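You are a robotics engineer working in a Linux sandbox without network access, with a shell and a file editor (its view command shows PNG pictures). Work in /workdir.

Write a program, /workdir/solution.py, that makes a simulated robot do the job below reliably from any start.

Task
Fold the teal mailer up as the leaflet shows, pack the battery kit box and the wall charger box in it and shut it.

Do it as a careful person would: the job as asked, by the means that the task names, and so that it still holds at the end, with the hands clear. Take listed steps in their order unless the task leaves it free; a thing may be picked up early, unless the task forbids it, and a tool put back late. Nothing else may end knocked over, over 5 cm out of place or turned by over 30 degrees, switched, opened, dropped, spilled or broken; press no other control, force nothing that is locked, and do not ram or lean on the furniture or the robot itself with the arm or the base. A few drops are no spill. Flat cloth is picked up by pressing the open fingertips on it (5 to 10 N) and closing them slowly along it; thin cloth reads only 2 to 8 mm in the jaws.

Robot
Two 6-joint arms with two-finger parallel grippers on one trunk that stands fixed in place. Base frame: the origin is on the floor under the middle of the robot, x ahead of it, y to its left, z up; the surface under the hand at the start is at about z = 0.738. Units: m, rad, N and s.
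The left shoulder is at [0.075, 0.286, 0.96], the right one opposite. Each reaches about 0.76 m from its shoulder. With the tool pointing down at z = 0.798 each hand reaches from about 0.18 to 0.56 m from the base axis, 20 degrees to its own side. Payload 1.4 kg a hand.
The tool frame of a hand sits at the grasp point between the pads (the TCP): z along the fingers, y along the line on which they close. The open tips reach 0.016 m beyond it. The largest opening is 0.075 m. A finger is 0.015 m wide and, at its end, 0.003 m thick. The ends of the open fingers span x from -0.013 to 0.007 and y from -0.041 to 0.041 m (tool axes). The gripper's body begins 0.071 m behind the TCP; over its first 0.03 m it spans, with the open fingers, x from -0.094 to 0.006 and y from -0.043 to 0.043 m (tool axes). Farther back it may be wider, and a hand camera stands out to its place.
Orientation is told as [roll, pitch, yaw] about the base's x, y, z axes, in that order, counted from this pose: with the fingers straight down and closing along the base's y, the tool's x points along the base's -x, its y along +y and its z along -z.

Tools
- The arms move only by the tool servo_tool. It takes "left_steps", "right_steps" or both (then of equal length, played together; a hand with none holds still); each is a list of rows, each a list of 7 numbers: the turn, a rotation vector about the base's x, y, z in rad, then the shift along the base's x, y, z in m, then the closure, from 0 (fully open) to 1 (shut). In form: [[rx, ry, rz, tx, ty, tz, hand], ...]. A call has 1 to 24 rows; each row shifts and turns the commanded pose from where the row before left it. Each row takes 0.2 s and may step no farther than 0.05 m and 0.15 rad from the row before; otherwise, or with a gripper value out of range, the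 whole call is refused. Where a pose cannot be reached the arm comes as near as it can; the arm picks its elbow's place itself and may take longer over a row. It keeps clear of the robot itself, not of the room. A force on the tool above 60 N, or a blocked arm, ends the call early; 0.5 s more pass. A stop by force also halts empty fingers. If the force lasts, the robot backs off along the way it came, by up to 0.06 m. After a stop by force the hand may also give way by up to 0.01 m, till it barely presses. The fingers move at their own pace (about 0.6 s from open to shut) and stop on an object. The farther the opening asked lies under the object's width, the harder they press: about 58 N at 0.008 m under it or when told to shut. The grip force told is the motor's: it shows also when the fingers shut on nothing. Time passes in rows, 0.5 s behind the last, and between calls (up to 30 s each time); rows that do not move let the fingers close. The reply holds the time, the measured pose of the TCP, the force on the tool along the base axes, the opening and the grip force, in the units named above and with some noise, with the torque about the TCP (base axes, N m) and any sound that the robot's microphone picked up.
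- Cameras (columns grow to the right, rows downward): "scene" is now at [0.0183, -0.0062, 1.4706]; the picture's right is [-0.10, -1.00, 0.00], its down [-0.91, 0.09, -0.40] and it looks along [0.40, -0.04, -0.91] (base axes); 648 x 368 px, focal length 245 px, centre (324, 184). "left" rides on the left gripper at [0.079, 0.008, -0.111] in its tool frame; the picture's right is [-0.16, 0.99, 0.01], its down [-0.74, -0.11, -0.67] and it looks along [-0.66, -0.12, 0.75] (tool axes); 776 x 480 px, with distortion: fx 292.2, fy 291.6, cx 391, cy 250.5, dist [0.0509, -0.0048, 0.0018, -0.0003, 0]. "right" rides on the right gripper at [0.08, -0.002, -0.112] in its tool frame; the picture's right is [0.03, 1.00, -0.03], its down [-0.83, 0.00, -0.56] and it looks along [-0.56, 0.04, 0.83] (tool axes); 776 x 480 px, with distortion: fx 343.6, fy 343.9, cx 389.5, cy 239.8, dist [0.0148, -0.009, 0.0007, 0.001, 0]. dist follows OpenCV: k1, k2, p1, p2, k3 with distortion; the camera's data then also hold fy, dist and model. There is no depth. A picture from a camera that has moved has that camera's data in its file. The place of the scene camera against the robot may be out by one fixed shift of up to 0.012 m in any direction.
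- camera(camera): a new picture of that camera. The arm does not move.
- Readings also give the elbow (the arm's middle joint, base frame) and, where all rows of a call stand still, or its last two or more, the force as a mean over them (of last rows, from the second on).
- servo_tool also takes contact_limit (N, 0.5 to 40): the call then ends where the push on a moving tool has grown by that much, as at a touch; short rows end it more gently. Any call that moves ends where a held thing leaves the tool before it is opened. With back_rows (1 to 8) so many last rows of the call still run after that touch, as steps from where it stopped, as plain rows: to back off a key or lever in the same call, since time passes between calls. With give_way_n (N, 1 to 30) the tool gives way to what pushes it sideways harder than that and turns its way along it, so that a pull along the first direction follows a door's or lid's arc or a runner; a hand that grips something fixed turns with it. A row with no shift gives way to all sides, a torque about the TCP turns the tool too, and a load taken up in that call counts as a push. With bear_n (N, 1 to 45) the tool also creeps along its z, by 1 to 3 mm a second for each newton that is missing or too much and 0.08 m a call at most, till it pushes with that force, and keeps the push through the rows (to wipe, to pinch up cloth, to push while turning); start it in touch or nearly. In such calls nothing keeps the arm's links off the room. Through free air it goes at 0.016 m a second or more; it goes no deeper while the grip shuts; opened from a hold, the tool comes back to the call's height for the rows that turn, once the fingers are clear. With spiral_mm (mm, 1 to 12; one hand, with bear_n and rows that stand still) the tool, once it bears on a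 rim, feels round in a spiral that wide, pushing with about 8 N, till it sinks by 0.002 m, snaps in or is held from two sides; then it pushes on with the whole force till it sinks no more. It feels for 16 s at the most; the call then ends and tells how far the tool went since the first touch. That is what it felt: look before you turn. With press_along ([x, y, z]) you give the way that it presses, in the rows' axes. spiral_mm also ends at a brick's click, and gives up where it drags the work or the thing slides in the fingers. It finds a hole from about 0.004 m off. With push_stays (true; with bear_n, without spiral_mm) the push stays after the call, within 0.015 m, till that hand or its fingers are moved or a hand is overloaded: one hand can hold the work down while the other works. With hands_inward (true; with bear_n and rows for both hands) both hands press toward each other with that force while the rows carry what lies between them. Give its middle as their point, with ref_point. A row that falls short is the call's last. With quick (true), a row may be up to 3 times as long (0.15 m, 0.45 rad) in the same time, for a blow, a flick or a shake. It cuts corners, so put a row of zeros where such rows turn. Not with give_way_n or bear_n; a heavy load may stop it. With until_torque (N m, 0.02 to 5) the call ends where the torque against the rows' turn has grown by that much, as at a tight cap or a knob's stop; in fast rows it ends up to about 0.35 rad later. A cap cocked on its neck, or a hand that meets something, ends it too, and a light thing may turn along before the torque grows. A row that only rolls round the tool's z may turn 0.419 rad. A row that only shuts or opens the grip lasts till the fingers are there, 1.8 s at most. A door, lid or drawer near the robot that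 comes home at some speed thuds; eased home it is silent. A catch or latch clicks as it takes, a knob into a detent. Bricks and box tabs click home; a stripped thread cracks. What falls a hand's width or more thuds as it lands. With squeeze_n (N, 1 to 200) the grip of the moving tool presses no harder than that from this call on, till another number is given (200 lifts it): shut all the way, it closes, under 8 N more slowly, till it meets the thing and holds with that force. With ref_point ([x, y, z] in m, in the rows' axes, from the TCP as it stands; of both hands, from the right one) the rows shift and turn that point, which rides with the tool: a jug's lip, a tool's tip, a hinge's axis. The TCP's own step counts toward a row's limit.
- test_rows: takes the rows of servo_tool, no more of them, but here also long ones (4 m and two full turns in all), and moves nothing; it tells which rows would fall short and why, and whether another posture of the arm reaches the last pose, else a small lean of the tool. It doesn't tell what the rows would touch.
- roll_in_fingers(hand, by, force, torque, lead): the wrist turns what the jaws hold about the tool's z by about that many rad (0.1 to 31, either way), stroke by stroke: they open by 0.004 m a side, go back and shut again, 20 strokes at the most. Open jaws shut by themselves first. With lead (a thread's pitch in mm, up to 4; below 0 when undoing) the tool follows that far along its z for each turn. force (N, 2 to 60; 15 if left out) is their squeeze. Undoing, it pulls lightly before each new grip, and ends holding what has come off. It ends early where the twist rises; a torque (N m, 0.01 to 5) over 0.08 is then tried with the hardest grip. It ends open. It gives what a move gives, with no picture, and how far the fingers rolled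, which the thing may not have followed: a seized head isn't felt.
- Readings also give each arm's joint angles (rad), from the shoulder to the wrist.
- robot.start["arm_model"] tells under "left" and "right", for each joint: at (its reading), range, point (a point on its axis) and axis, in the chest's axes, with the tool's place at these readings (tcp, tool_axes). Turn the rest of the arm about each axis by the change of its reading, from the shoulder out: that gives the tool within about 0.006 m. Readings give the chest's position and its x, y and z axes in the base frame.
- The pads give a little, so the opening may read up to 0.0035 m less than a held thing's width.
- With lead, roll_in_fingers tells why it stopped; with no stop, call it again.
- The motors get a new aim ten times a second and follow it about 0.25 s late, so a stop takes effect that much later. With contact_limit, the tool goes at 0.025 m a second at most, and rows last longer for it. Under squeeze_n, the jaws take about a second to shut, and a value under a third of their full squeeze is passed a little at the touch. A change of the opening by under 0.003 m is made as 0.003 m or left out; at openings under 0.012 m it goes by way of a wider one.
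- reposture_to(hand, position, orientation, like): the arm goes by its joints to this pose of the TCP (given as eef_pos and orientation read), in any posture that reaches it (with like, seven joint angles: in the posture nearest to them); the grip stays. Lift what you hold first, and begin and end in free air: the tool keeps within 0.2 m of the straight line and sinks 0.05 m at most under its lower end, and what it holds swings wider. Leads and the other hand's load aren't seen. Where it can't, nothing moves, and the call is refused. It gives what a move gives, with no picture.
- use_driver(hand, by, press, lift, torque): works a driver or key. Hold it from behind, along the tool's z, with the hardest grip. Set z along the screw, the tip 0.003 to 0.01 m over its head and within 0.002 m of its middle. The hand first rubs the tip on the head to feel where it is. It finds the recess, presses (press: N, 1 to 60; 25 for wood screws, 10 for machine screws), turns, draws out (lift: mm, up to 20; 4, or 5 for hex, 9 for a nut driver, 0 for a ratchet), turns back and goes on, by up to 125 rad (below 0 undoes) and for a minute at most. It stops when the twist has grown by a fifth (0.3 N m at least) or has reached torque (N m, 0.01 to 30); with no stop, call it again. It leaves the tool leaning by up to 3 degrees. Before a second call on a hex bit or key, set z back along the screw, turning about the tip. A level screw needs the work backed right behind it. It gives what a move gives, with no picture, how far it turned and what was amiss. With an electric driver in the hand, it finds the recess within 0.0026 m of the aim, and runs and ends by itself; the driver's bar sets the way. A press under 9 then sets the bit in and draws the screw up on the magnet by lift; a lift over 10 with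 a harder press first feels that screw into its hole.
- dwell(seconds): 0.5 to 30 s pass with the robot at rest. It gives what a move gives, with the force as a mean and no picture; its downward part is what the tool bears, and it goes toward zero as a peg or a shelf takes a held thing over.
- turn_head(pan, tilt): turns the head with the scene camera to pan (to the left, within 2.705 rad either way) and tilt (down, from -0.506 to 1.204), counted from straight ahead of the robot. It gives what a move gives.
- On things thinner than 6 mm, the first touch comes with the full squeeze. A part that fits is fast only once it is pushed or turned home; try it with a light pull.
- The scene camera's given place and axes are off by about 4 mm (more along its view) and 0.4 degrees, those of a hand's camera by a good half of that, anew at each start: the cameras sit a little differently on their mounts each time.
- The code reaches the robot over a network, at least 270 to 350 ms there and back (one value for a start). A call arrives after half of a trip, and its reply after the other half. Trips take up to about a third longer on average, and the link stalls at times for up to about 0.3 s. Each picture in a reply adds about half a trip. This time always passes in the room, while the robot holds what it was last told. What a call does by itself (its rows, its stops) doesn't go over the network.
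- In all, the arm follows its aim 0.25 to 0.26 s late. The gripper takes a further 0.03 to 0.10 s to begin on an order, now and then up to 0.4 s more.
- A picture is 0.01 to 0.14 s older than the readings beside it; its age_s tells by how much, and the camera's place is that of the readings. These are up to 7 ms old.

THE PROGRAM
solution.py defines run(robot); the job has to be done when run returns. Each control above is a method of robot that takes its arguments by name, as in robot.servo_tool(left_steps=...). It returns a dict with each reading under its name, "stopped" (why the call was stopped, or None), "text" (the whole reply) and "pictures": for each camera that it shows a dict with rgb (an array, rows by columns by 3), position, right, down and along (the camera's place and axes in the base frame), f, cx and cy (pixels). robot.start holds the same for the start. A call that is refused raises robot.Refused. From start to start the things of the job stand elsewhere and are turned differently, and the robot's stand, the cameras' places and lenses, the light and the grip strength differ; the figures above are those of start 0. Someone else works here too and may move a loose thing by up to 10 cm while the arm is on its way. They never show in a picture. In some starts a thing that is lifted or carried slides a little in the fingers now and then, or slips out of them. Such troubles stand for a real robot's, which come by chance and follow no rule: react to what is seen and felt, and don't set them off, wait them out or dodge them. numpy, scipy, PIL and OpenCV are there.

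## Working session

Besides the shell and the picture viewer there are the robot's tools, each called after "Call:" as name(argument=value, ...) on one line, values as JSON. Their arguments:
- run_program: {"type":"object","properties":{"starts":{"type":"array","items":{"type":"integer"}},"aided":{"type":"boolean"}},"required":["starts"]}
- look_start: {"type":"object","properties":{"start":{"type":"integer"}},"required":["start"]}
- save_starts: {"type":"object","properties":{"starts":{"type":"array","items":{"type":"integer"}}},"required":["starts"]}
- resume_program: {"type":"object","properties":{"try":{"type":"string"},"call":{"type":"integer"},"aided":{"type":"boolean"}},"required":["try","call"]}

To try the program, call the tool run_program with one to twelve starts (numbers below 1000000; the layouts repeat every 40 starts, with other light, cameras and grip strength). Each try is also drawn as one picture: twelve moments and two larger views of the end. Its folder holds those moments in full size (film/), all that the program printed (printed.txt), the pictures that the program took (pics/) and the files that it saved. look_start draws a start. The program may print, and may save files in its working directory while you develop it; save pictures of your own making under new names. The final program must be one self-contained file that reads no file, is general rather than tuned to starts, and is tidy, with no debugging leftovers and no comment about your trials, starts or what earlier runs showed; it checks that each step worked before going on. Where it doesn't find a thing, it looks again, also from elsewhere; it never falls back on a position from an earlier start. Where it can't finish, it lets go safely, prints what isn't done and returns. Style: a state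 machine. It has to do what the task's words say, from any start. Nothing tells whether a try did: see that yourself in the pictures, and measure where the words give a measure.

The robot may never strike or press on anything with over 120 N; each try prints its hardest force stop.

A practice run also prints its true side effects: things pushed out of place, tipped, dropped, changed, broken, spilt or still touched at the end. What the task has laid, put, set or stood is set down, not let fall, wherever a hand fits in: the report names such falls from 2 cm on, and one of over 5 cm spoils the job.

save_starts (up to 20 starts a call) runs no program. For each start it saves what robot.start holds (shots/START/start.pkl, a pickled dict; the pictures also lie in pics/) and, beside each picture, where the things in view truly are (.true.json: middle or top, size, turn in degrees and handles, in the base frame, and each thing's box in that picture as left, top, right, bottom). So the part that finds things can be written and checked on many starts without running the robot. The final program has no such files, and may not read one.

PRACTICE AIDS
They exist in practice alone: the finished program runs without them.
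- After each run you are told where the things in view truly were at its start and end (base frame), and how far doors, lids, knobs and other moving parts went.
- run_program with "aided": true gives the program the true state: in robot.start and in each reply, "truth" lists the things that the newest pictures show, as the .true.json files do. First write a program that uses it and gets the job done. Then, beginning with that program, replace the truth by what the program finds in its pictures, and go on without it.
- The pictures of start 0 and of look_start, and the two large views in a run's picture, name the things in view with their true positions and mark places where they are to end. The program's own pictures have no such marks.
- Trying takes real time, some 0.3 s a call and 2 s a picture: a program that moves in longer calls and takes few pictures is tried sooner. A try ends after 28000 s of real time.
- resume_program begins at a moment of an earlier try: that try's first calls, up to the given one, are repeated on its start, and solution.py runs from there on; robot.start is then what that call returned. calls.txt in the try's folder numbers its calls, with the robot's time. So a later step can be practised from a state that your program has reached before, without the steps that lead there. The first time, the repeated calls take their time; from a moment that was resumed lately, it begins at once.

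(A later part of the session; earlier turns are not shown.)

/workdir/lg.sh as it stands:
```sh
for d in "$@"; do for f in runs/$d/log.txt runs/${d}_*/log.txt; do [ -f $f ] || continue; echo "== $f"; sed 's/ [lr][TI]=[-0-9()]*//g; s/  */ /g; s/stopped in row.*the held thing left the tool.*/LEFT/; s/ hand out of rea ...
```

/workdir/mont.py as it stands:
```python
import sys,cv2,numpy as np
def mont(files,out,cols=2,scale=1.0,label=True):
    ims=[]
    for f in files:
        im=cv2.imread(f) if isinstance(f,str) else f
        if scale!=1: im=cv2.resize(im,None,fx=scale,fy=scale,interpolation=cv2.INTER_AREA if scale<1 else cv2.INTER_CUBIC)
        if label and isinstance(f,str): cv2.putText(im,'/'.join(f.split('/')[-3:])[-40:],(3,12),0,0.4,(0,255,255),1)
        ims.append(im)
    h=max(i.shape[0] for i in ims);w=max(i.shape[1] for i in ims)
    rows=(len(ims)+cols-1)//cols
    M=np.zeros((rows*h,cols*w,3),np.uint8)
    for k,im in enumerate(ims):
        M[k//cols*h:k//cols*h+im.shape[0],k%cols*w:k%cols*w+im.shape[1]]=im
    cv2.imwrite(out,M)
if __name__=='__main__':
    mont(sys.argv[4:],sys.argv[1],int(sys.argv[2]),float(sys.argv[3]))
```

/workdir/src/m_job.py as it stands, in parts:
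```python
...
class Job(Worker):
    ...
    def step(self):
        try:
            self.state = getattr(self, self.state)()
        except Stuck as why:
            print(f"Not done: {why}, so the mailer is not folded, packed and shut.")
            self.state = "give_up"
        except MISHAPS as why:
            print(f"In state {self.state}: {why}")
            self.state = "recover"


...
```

View /workdir/runs/206_start205/film.png

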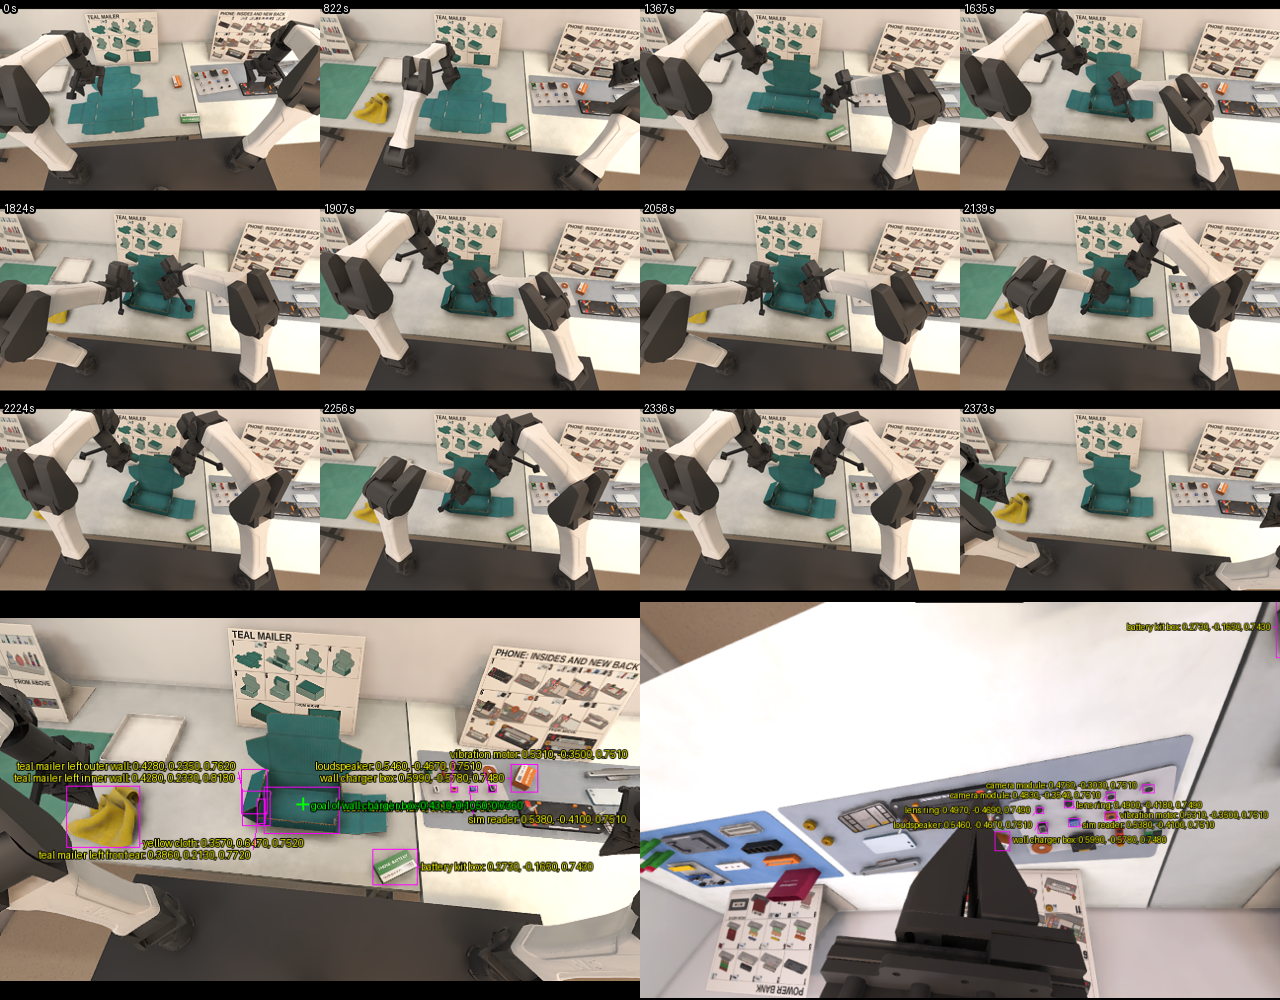

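View /workdir/runs/206_start203/film.png

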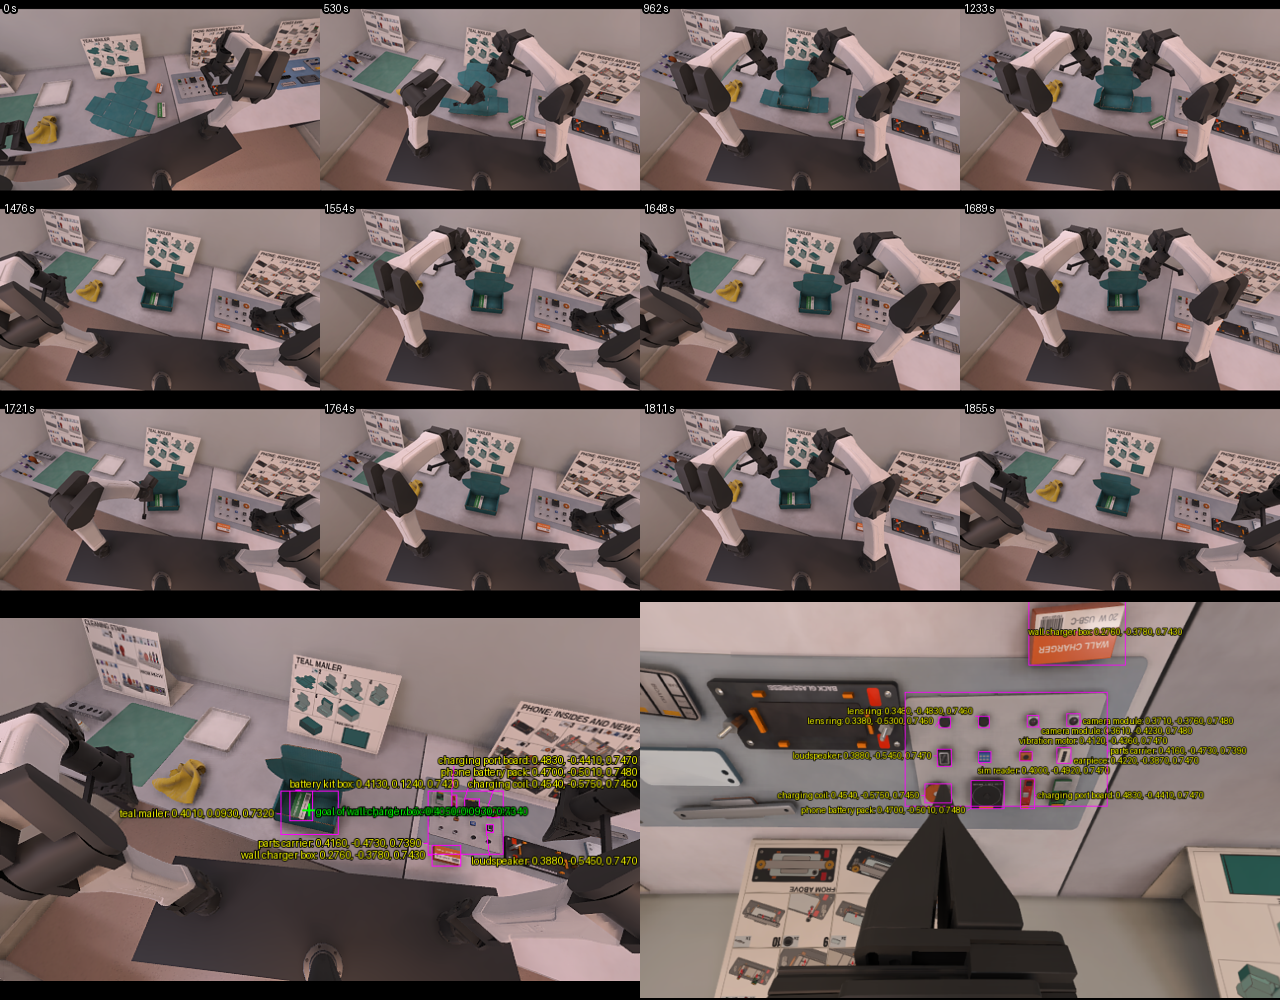

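```bash
cd /workdir; wc -l runs/206_start20[35]/calls.txt; head -20 runs/206_start205/calls.txt | cut -c1-200; ls runs/206_start205/pics | wc -l; ls runs/206_start205/pics | grep png | tr '\n' ' '; echo; for d in runs/20[0456]_*; do echo "== $d: $(cat $d/printed.txt | sed 's/In state //' | tr '\n' ';' | cut -c1-400)"; done; ls -l --time-style=full-iso runs/206_start20[35]/ runs/206_start204
```

```text
  871 runs/206_start203/calls.txt
 1072 runs/206_start205/calls.txt
 1943 total
1 2.8 s servo_tool
2 4.3 s turn_head
3 4.7 s camera
4 7.6 s servo_tool
5 10.9 s servo_tool
6 11.3 s camera
7 14.2 s servo_tool
8 14.6 s camera
9 17.9 s servo_tool
10 18.2 s camera
11 22.8 s servo_tool
12 23.2 s camera
13 27.7 s servo_tool
14 28.1 s camera
15 31.6 s servo_tool
16 32.0 s camera
17 35.8 s servo_tool
18 36.2 s camera
19 41.0 s servo_tool
20 41.4 s camera
552
000_left.png 000_right.png 000_scene.png 003_scene.png 007_left.png 009_left.png 012_left.png 014_left.png 017_left.png 020_left.png 022_left.png 025_left.png 031_right.png 033_right.png 036_right.png 038_right.png 041_right.png 044_right.png 047_right.png 050_right.png 056_right.png 099_scene.png 1006_left.png 1007_right.png 1008_scene.png 1010_scene.png 1018_left.png 1019_right.png 1020_scene.png 1022_scene.png 1037_left.png 1038_right.png 1039_scene.png 1044_left.png 1045_right.png 1046_scene.png 1049_scene.png 1057_left.png 1058_right.png 1059_scene.png 1061_scene.png 1069_left.png 1070_right.png 1071_scene.png 1073_scene.png 1086_left.png 1087_right.png 1088_scene.png 1093_left.png 1094_right.png 1095_scene.png 1098_scene.png 1106_left.png 1107_right.png 1108_scene.png 110_scene.png 111_right.png 114_right.png 144_scene.png 155_scene.png 156_right.png 159_scene.png 175_left.png 176_right.png 177_scene.png 182_left.png 184_left.png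 186_left.png 188_left.png 191_left.png 193_left.png 195_left.png 197_left.png 201_right.png 203_right.png 205_right.png 208_right.png 210_right.png 212_right.png 214_right.png 217_right.png 220_scene.png 234_left.png 235_right.png 236_scene.png 240_left.png 241_right.png 242_scene.png 245_scene.png 259_left.png 260_right.png 261_scene.png 263_scene.png 276_left.png 277_right.png 278_scene.png 280_scene.png 290_left.png 291_right.png 292_scene.png 296_left.png 297_right.png 298_scene.png 301_scene.png 314_left.png 315_right.png 316_scene.png 318_scene.png 330_left.png 331_right.png 332_scene.png 336_left.png 337_right.png 338_scene.png 340_scene.png 353_left.png 354_right.png 355_scene.png 359_left.png 360_right.png 361_scene.png 364_scene.png 375_left.png 376_right.png 377_scene.png 379_scene.png 395_left.png 396_right.png 397_scene.png 401_right.png 437_scene.png 447_scene.png 448_right.png 450_scene.png 463_left.png 464_right.png 465_scene.png 468_left.png 469_right.png 470_scene.png 473_scene.png 484_left.png 485_right.png 486_scene.png 488_scene.png 501_left.png 502_right.png 503_scene.png 507_left.png 508_right.png 509_scene.png 512_scene.png 525_left.png 526_right.png 527_scene.png 530_scene.png 541_left.png 542_right.png 543_scene.png 545_scene.png 560_left.png 561_right.png 562_scene.png 564_scene.png 577_left.png 578_right.png 579_scene.png 582_scene.png 595_left.png 596_right.png 597_scene.png 599_scene.png 613_left.png 614_right.png 615_scene.png 618_scene.png 628_left.png 629_right.png 630_scene.png 632_scene.png 641_left.png 642_right.png 643_scene.png 646_scene.png 661_left.png 662_right.png 663_scene.png 666_scene.png 687_left.png 688_right.png 689_scene.png 692_scene.png 702_left.png 703_right.png 704_scene.png 707_scene.png 720_left.png 721_right.png 722_scene.png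 725_scene.png 735_left.png 736_right.png 737_scene.png 740_scene.png 753_left.png 754_right.png 755_scene.png 757_scene.png 770_left.png 771_right.png 772_scene.png 774_scene.png 786_left.png 787_right.png 788_scene.png 790_scene.png 798_left.png 799_right.png 800_scene.png 802_scene.png 818_left.png 819_right.png 820_scene.png 824_left.png 825_right.png 826_scene.png 829_scene.png 839_left.png 840_right.png 841_scene.png 843_scene.png 853_left.png 854_right.png 855_scene.png 857_scene.png 870_left.png 871_right.png 872_scene.png 875_left.png 876_right.png 877_scene.png 880_scene.png 890_left.png 891_right.png 892_scene.png 894_scene.png 902_left.png 903_right.png 904_scene.png 906_scene.png 919_left.png 920_right.png 921_scene.png 926_left.png 927_right.png 928_scene.png 931_scene.png 940_left.png 941_right.png 942_scene.png 944_scene.png 952_left.png 953_right.png 954_scene.png 956_scene.png 968_left.png 969_right.png 970_scene.png 975_left.png 976_right.png 977_scene.png 980_scene.png 989_left.png 990_right.png 991_scene.png 993_scene.png 
== runs/200_start160: 
== runs/200_start161: 
== runs/200_start162: 
== runs/200_start163: 
== runs/200_start164: 
== runs/200_start165: 
== runs/200_start166: 
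== runs/200_start167: 
== runs/200_start168: 
== runs/200_start169: 
== runs/200_start170: 
== runs/200_start171: 
== runs/204_start184: sides: there is no room for a motion;
== runs/204_start185: 
== runs/204_start186: 
== runs/204_start187: sides: the finger has slipped off the card;sides: stopped in row 5 (left hand): the force on the tool passed its limit at 60 N (the readings are from after the stop); the commanded pose is now the measured one;sides: the finger has slipped off the card;sides: there is no room for a motion;sides: there is no room for a motion;sides: there is no room for a motion;
== runs/204_start188: clear: the battery kit box has been moved;
== runs/204_start189: 
== runs/204_start190: 
== runs/204_start191: 
== runs/204_start192: 
== runs/204_start193: 
== runs/204_start194: sides: the side wall has slipped from the fingers;sides: the finger has slipped off the card;pack: the mailer has been moved;
== runs/204_start195: place: the fingers have caught something;
== runs/205_start196: 
== runs/205_start197: sides: the finger has slipped off the card;
== runs/205_start198: 
== runs/205_start199: 
== runs/205_start200: clear: stopped in row 3 (right hand): the held thing left the tool; the commanded pose is now the measured one;sides: the finger has slipped off the card;
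== runs/205_start201: 
== runs/205_start210: walls: an arm finds no free way;pack: stopped in row 14 (right hand): the held thing left the tool; the commanded pose is now the measured one;
== runs/205_start214: pack: the wall charger box has been moved;
== runs/205_start217: 
== runs/205_start218: clear: the wall charger box has been moved;front: the finger has slipped off the card;front: the finger has slipped off the card;front: there is no room for a motion;front: the finger has slipped off the card;front: there is no room for a motion;front: the finger has slipped off the card;front: there is no room for a motion;Not done: left lift front did not work, so the mailer is not folded, packe
== runs/205_start219: 
== runs/205_start223: front: there is no room for a motion;front: there is no room for a motion;front: there is no room for a motion;place: stopped in row 2 (left hand): the arm was blocked; the commanded pose is now the measured one;front: there is no room for a motion;front: there is no room for a motion;front: there is no room for a motion;front: there is no room for a motion;front: there is no room for a motion;fro
== runs/206_start202: 
== runs/206_start203: front: the finger has slipped off the card;sides: the finger has slipped off the card;sides: the finger has slipped off the card;pack: there is no room for a motion;pack: there is no room for a motion;pack: there is no room for a motion;pack: there is no room for a motion;pack: there is no room for a motion;pack: there is no room for a motion;pack: there is no room for a motion;Not done: packing t
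== runs/206_start204: 
== runs/206_start205: front: the finger has slipped off the card;front: the finger has slipped off the card;front: the finger has slipped off the card;front: the finger has slipped off the card;walls: the fingers have missed the card;front: the finger has slipped off the card;sides: the finger has slipped off the card;sides: the finger has slipped off the card;sides: the finger has slipped off the card;sides: the finge
== runs/206_start206: 
== runs/206_start207: clear: the mailer has been moved;sides: the finger has slipped off the card;sides: the finger has slipped off the card;
== runs/206_start208: 
== runs/206_start209: 
== runs/206_start211: 
== runs/206_start212: sides: stopped in row 5 (left hand): the force on the tool passed its limit at 60 N (the readings are from after the stop); the commanded pose is now the measured one;
== runs/206_start258: 
== runs/206_start263: 
runs/206_start203/:
total 1636
-rw-r--r-- 1 agent agent   19376 1970-01-01 00:00:00.000000000 +0000 calls.txt
drwxr-xr-x 2 agent agent    4096 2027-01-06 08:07:41.596506283 +0000 film
-rw-r--r-- 1 agent agent 1474364 1970-01-01 00:00:00.000000000 +0000 film.png
drwxr-xr-x 2 agent agent   20480 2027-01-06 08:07:07.580144269 +0000 pics
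-rw-r--r-- 1 agent agent     570 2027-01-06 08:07:08.300505066 +0000 printed.txt
-rw-r--r-- 1 agent agent  144925 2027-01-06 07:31:27.685515467 +0000 solution.py

runs/206_start204:
total 1588
-rw-r--r-- 1 agent agent   14236 1970-01-01 00:00:00.000000000 +0000 calls.txt
drwxr-xr-x 2 agent agent    4096 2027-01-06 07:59:53.636489179 +0000 film
-rw-r--r-- 1 agent agent 1441952 1970-01-01 00:00:00.000000000 +0000 film.png
drwxr-xr-x 2 agent agent   12288 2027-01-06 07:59:17.317423859 +0000 pics
-rw-r--r-- 1 agent agent       0 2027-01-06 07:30:43.682925240 +0000 printed.txt
-rw-r--r-- 1 agent agent  144925 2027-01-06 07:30:43.368440999 +0000 solution.py

runs/206_start205/:
total 1692
-rw-r--r-- 1 agent agent   24082 1970-01-01 00:00:00.000000000 +0000 calls.txt
drwxr-xr-x 2 agent agent    4096 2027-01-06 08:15:49.476524114 +0000 film
-rw-r--r-- 1 agent agent 1527195 1970-01-01 00:00:00.000000000 +0000 film.png
drwxr-xr-x 2 agent agent   20480 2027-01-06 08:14:57.200217388 +0000 pics
-rw-r--r-- 1 agent agent     702 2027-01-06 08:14:57.864522228 +0000 printed.txt
-rw-r--r-- 1 agent agent  144925 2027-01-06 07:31:27.140448070 +0000 solution.py
```

```bash
cd /workdir; cat > seq.py <<'E'
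import sys,glob,cv2,numpy as np
from mont import mont
run,cam,a,b=sys.argv[1],sys.argv[2],int(sys.argv[3]),int(sys.argv[4])
box=list(map(int,sys.argv[5].split(','))) if len(sys.argv)>5 else None
z=float(sys.argv[6]) if len(sys.argv)>6 else 1; cols=int(sys.argv[7]) if len(sys.argv)>7 else 6
fs=sorted(glob.glob('runs/%s/pics/*_%s.png'%(run,cam)),key=lambda f:int(f.split('/')[-1].split('_')[0]))
import os
ims=[]
for f in fs:
    n=int(f.split('/')[-1].split('_')[0])
    if a<=n<=b:
        im=cv2.imread(f)
        if box: im=im[box[1]:box[3],box[0]:box[2]]
        im=cv2.resize(im,None,fx=z,fy=z,interpolation=cv2.INTER_CUBIC if z>1 else cv2.INTER_AREA)
        cv2.putText(im,str(n),(3,14),0,0.5,(0,0,255),2); ims.append(im)
mont(ims,'tmp/m.png',cols)
E
python3 seq.py 206_start205 scene 755 1110 230,110,410,230 1.3 7
```

```text
(no output)
```

View /workdir/tmp/m.png

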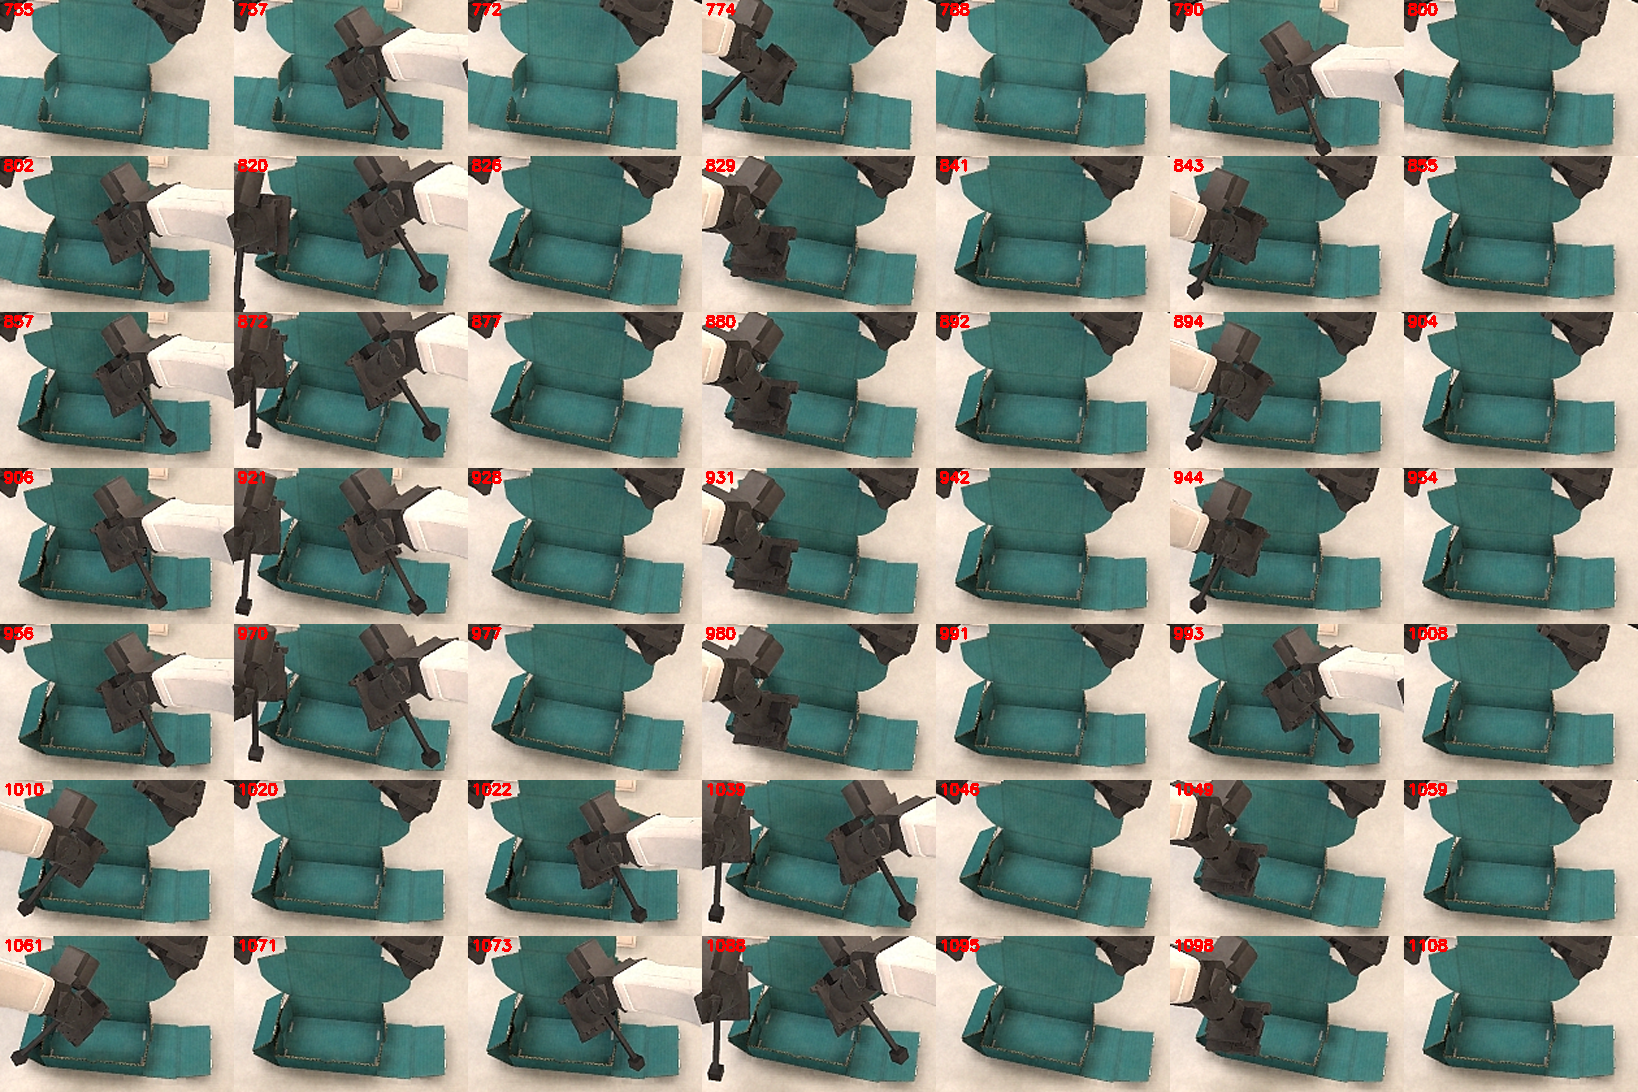

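```bash
cd /workdir; P=runs/206_start205/pics; python3 mont.py tmp/m.png 3 0.7 $P/818_left.png $P/819_right.png $P/820_scene.png $P/870_left.png $P/871_right.png $P/872_scene.png $P/853_left.png $P/854_right.png $P/798_left.png; sed -n 770,850p runs/206_start205/calls.txt | awk '{printf "%s %s %s | ",$1,$2,substr($4,1,3)}'; cat $P/818_left.json | tr -d ' \n'
```

```text
770 1686.8 ser | 771 1691.0 ser | 772 1694.3 ser | 773 1697.6 ser | 774 1699.3 ser | 775 1702.2 ser | 776 1703.9 ser | 777 1706.4 ser | 778 1706.8 cam | 779 1707.4 cam | 780 1708.0 cam | 781 1711.0 ser | 782 1714.8 ser | 783 1717.7 ser | 784 1718.1 cam | 785 1718.7 cam | 786 1719.2 cam | 787 1722.6 ser | 788 1725.1 ser | 789 1725.5 cam | 790 1727.2 ser | 791 1728.3 ser | 792 1729.4 ser | 793 1733.3 ser | 794 1734.6 ser | 795 1738.9 ser | 796 1740.5 ser | 797 1743.1 ser | 798 1744.9 ser | 799 1745.3 cam | 800 1745.9 cam | 801 1746.5 cam | 802 1754.6 ser | 803 1755.1 cam | 804 1758.1 ser | 805 1762.7 ser | 806 1765.6 ser | 807 1766.7 ser | 808 1767.8 ser | 809 1770.3 ser | 810 1773.1 ser | 811 1777.2 ser | 812 1781.7 ser | 813 1782.0 cam | 814 1782.7 cam | 815 1783.2 cam | 816 1790.1 ser | 817 1790.5 cam | 818 1793.5 ser | 819 1795.7 ser | 820 1799.2 ser | 821 1802.7 ser | 822 1804.6 ser | 823 1805.7 ser | 824 1810.1 ser | 825 1814.2 ser | 826 1816.0 ser | 827 1818.3 ser | 828 1820.1 ser | 829 1822.6 ser | 830 1822.9 cam | 831 1823.5 cam | 832 1824.1 cam | 833 1829.1 ser | 834 1831.9 ser | 835 1832.3 cam | 836 1833.0 cam | 837 1833.5 cam | 838 1836.6 ser | 839 1839.1 ser | 840 1839.6 cam | 841 1841.2 ser | 842 1842.4 ser | 843 1843.6 ser | 844 1849.1 ser | 845 1850.4 ser | 846 1854.7 ser | 847 1856.4 ser | 848 1858.9 ser | 849 1860.7 ser | 850 1861.1 cam | {"position":[0.2487,0.2187,0.9126],"right":[0.081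,0.9965,-0.0239],"down":[0.1587,0.0108,0.9873],"along":[0.984,-0.0838,-0.1573],"f":285.7,"cx":409.3,"cy":236.6,"fy":285.6,"dist":[0.054,-0.0057,0.0002,-0.001,0],"model":"radial","age_s":0.029}
```

View /workdir/tmp/m.png

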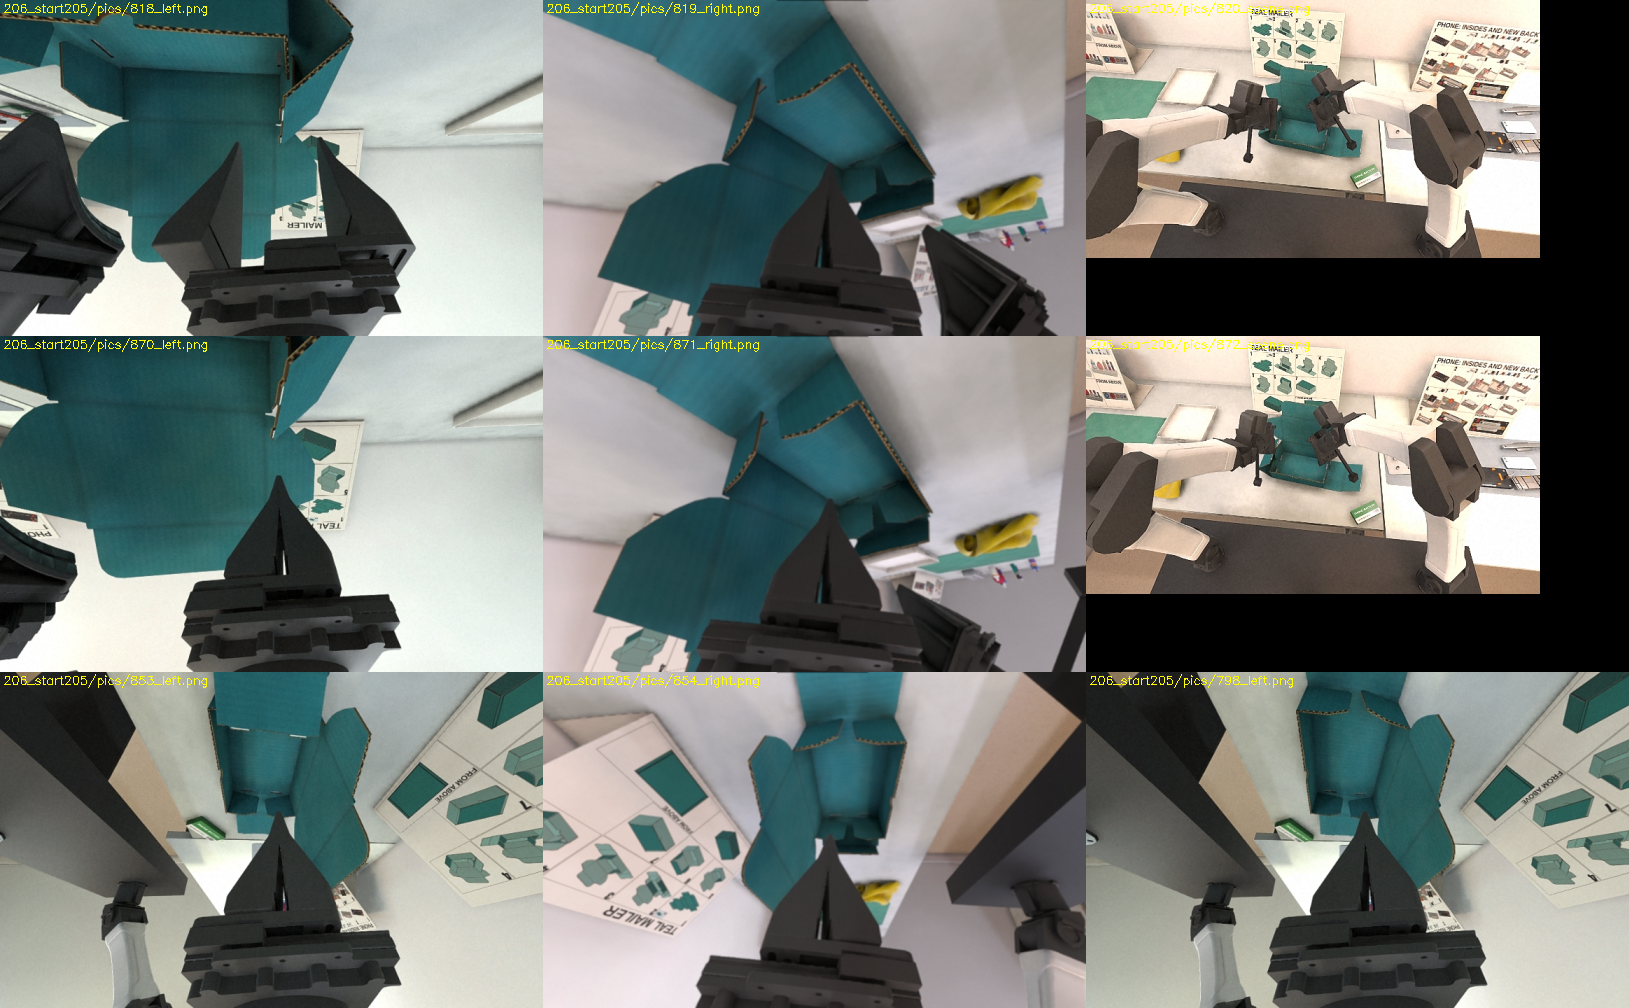

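```bash
cd /workdir; ls runs | awk -F_ '{print $1}' | uniq -c | tail -42 | awk '{printf "%s:%s ",$2,$1}'; echo; grep -H "In state sides" runs/1[789]*/log.txt runs/20*/log.txt runs/20*/printed.txt | cut -c1-130 | uniq -c
```

```text
164:1 165:1 166:1 167:1 168:1 169:1 170:1 171:1 172:1 173:1 174:1 175:1 176:1 177:1 178:1 179:1 180:10 181:1 182:1 183:1 184:1 185:1 186:12 187:1 188:1 189:1 190:1 191:1 192:1 193:1 194:1 195:12 197:1 198:1 199:1 200:12 201:12 202:1 203:1 204:12 205:12 206:12 
      1 runs/180_start139/log.txt:In state sides: stopped in row 14 (left hand): the force on the tool passed its limit at 62 N (the readi
      1 runs/180_start139/log.txt:In state sides: the finger has slipped off the card
      3 runs/180_start139/log.txt:In state sides: there is no room for a motion
      1 runs/180_start91/log.txt:In state sides: the finger has slipped off the card
      4 runs/180_start91/log.txt:In state sides: there is no room for a motion
      1 runs/180_start92/log.txt:In state sides: stopped in row 6 (left hand): the force on the tool passed its limit at 60 N (the reading
      1 runs/180_start96/log.txt:In state sides: stopped in row 6 (left hand): the force on the tool passed its limit at 60 N (the reading
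      1 runs/186_start140/log.txt:In state sides: an arm finds no free way
      1 runs/195_start152/log.txt:In state sides: stopped in row 16 (left hand): the force on the tool passed its limit at 60 N (the readi
      1 runs/195_start155/log.txt:In state sides: the finger has slipped off the card
      1 runs/195_start155/log.txt:In state sides: stopped in row 4 (left hand): the force on the tool passed its limit at 60 N (the readin
      3 runs/195_start157/log.txt:In state sides: the finger has slipped off the card
      2 runs/195_start158/log.txt:In state sides: the finger has slipped off the card
      1 runs/200_start162/log.txt:In state sides: the finger has slipped off the card
      1 runs/200_start167/log.txt:In state sides: the finger has slipped off the card
      1 runs/201_start172/printed.txt:In state sides: stopped in row 12 (left hand): the force on the tool passed its limit at 60 N (the r
      1 runs/201_start172/printed.txt:In state sides: the finger has slipped off the card
      1 runs/204_start184/printed.txt:In state sides: there is no room for a motion
      1 runs/204_start187/printed.txt:In state sides: the finger has slipped off the card
      1 runs/204_start187/printed.txt:In state sides: stopped in row 5 (left hand): the force on the tool passed its limit at 60 N (the re
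      1 runs/204_start187/printed.txt:In state sides: the finger has slipped off the card
      3 runs/204_start187/printed.txt:In state sides: there is no room for a motion
      1 runs/204_start194/printed.txt:In state sides: the side wall has slipped from the fingers
      1 runs/204_start194/printed.txt:In state sides: the finger has slipped off the card
      1 runs/205_start197/printed.txt:In state sides: the finger has slipped off the card
      1 runs/205_start200/printed.txt:In state sides: the finger has slipped off the card
      2 runs/206_start203/printed.txt:In state sides: the finger has slipped off the card
      6 runs/206_start205/printed.txt:In state sides: the finger has slipped off the card
      2 runs/206_start207/printed.txt:In state sides: the finger has slipped off the card
      1 runs/206_start212/printed.txt:In state sides: stopped in row 5 (left hand): the force on the tool passed its limit at 60 N (the re
```

```bash
cd /workdir; python3 sx.py 200; python3 sx.py 199; sh lg.sh 200_start164 | tail -42
```

```text
start160 drag.l drag.l 198:lf.r rf.r drag.r rb.r drag.r cb.l cf.l cbe.l tfe.l cbe.r tfe.r ls.l ls.r sb.r 431:FS.l *cc 463:FS.r *cc tw.l tw.r tf.r 658:lw.l ?lW=72(88) lift_lid.r TUCK.l END done 723 real 1908 cpu 201 | 0.83 @430,71/5.3 lid=93 flap=90 lW=88
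start161 drag.l drag.l 195:lf.r drag.l drag.l rf.r drag.r rb.r cb.r cb.r cf.r cbe.l cbe.l tfe.l cbe.r tfe.r ls.l ls.r sb.l 480:FS.l *cc ll.r 523:FS.r *cc drag.l tw.l tw.r tf.r ?flap=137(73) 712:lw.l lift_lid.r crease_flap.l TUCK.r ?flap=105(89) END done 797 real 2116 cpu 222 | 0.78 @431,60/6.5 lid=91 flap=105(89) rW=82(89)
start162 drag.l drag.l 157:lf.r rf.r drag.r rb.l cb.r cf.r cbe.l tfe.l cbe.r cbe.r tfe.r ls.l ls.r sb.l 399:FS.l !![sides: finger has slipped off card] sb.l 440:FS.l *cc drag.l ll.r 497:FS.r *cc tw.l tw.r tf.r 664:lw.l TUCK.l END done 709 real 1983 cpu 211 | 0.81 lid=93 flap=90
start163 drag.l drag.l 161:lf.l rf.r drag.r rb.r cb.r cf.l cbe.l tfe.l cbe.r tfe.r ls.l ls.r sb.l 383:FS.l *cc 415:FS.r *cc tw.l tw.r tf.r 613:lw.l TUCK.r ?flap=105(89) END done 661 real 1792 cpu 170 | 0.80 lid=93 flap=105(89)
start164 drag.l 199:lf.l drag.l rf.r drag.r rb.r cb.r cf.r cbe.l tfe.l cbe.r cbe.r tfe.r ls.l ls.r sb.l 449:FS.l *cc 482:FS.r *cc drag.l tw.l tw.r tf.r 651:lw.l TUCK.r ?flap=105(88) END done 699 real 1872 cpu 170 | 0.79 lid=93 flap=105(88)
start165 drag.l 176:lf.l rf.l drag.r rb.r cb.l cf.r cbe.l tfe.l cbe.r tfe.r ls.l ls.r sb.r 398:FS.l *cc 435:FS.r *cc drag.l tw.l tw.r tf.r 607:lw.l TUCK.r ?flap=105(89) END done 651 real 1754 cpu 171 | 0.79 lid=92 flap=105(89)
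start166 drag.l 135:lf.r drag.l rf.r drag.r rb.r cb.r cf.r cbe.l tfe.l cbe.r tfe.r ls.l ls.r sb.l 372:FS.l *cc 402:FS.r *cc drag.l tw.l tw.r tf.r 593:lw.l TUCK.l ?flap=105(89) END done 636 real 1753 cpu 189 | 0.78 lid=93 flap=105(89)
start167 drag.l drag.l 159:lf.l drag.l rf.r drag.r rb.l cb.r cf.r cbe.l tfe.l cbe.r tfe.r ls.l ls.r sb.r 388:FS.l !![sides: finger has slipped off card] drag.l sf.l sb.r 465:FS.l *cc 496:FS.r *cc drag.l tw.l tw.r tf.r 669:lw.l ?lW=118(88) TUCK.l ?flap=105(89) END done 717 real 1956 cpu 229 | 0.79 lid=93 flap=105(89) lW=88
start168 drag.l 179:lf.l rf.r drag.r rb.r cb.r cf.r cbe.l tfe.l cbe.r tfe.r ls.l ls.r sb.r 398:FS.l *cc 428:FS.r *cc drag.l tw.l tw.r tf.r 598:lw.l TUCK.r ?flap=105(89) END done 645 real 1890 cpu 209 | 0.79 lid=93 flap=105(89)
start169 dc.r dc.r drag.l drag.l 218:lf.l rf.r drag.r rb.r cb.r cb.r cf.r cbe.l tfe.l cbe.r tfe.r ls.l ls.r sb.r 456:FS.l *cc 484:FS.r *cc tw.l tw.r tf.r drag.l 658:lw.l lift_lid.r TUCK.r ?flap=105(89) END done 722 real 1874 cpu 187 | 0.81 lid=93 flap=105(89)
start170 drag.l 178:lf.l !![walls: finger has slipped off card] drag.l lift_ear.l 233:lf.l drag.l rf.r drag.r rb.r cb.r cf.r cbe.l tfe.l 395:cbe.r(O11@1) cbe.r cbe.r tfe.r ls.l ls.r sb.l 504:FS.l *cc 535:FS.r *cc drag.l tw.l tw.r tf.r 716:lw.l TUCK.r ?flap=105(89) END done 761 real 2094 cpu 239 | 0.81 lid=94(91) flap=105(89)
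start171 119:lf.l rf.r drag.l rb.r cb.r cf.l cbe.l tfe.l cbe.r tfe.r ls.l ls.r sb.r 333:FS.l *cc 362:FS.r *cc tw.l tw.r tf.r !![flaps: (right hand): force on tool passed its limit at 67 N ] drag.r 544:lw.l TUCK.r ?flap=105(89) END done 593 real 1628 cpu 164 | 0.79 lid=93 flap=105(89)
start121 press_lid.l END done 706 real 28 cpu 2 | 
== runs/200_start164/log.txt

 box w 581,-89 21 
 box b 328,-210 75 
 box w 659,-81 27 was 380,-420 -90
182 PLAN drag l[30,5] r[30,5] > 0.97 @389,98/4.3
199 PLAN lift_front l[39,108,18] r[101,77,102,12,-3] > 0.96 @392,102/1.8 tilt4.1 B=4
217 PLAN drag l[30,5] r[30,5] > 0.96 @389,98/3.8 tilt4.2
232 PLAN raise_front r[66,77,29,-19,-21] l[103,83,72,-3,5] > 0.89 @399,92/3.2 F=41 B=27
252 PLAN drag r[45,15,62] > 0.95 @429,158/-0.9
266 PLAN raise_back r[203,131,8,33,62,182,119,7,4,77] l[4,-1,59,26,-25] > 0.93 B=44
278 PLAN crease_back r[184,117,12,19,70,22,12,71,133,82,-8,-5,36]M3@2 l[0,200,85,35] 10s > 0.93 B=80 lid=6
296 PLAN crease_front r[-85,86,39,-24,-20] l[0,200,85,35] > 0.84 F=86
321 PLAN crease_back_ear l[-7,10,60,-15,17,62,-15,38,45,-15,47,17,52,27,-42,12] r[0,200,85,35] > 0.87 B=60 lBE=81
337 PLAN twist_front_ear l[0,15] r[0,200,85,35] > 0.89 lFE=85
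355 PLAN crease_back_ear r[8,5,61,-15,17,62,-15,38,45,-15,47,17,52,27,-42,15] l[0,200,85,35] > 0.88 B=71 rBE=23
370 PLAN crease_back_ear r[-2,8,62,-15,17,62,-15,38,45,-15,47,17,52,27,-42,15] l[0,200,85,35] > 0.87 B=60 rBE=79
385 PLAN twist_front_ear r[2,22] l[0,200,85,35] > 0.87 rFE=85
403 PLAN lift_side l[0,11] r[-12,35,45,26,12] > 0.87
421 PLAN lift_side r[0,11] l[-12,35,45,26,12] > 0.88
437 PLAN stand_back l[179,134,-8,20,66] r[-17,35,34,26,3] > 0.86 B=82
449 PLAN fold_side l[12,17,34,55]M3@19 r[-12,35,45,26,12]
 [471] heard: click, click > 0.82 @437,161/-3.8 F=89 B=87 lBE=81(90) lO=87
482 PLAN fold_side r[7,19,34,49]M3@19 l[-12,39,34,27,0] B4@24 12s
 [496] heard: click, click > 0.72 rO=90
505 PLAN drag l[-30,44,33] > 0.72 @424,84/-0.5
601 PLAN twist_wing l[3,222,50,20] r[-30,44,33] > 0.70 lW=54
617 PLAN twist_wing r[2,222,50,20] l[-31,44,34] > 0.70 rW=53
633 PLAN twist_flap r[-12,42,22,22] l[-30,43,35] > 0.72 @428,86/-0.6 flap=73
651 PLAN lead_wings l[61,10,34] r[61,10,34] > 0.76 @409,85/0.6 lid=47 lW=86 rW=88
669 PLAN tuck_flap r[11,34] l[15,0,20,38] > 0.79 lid=93 flap=105(88)
END done 699 real 1872 cpu 170
```

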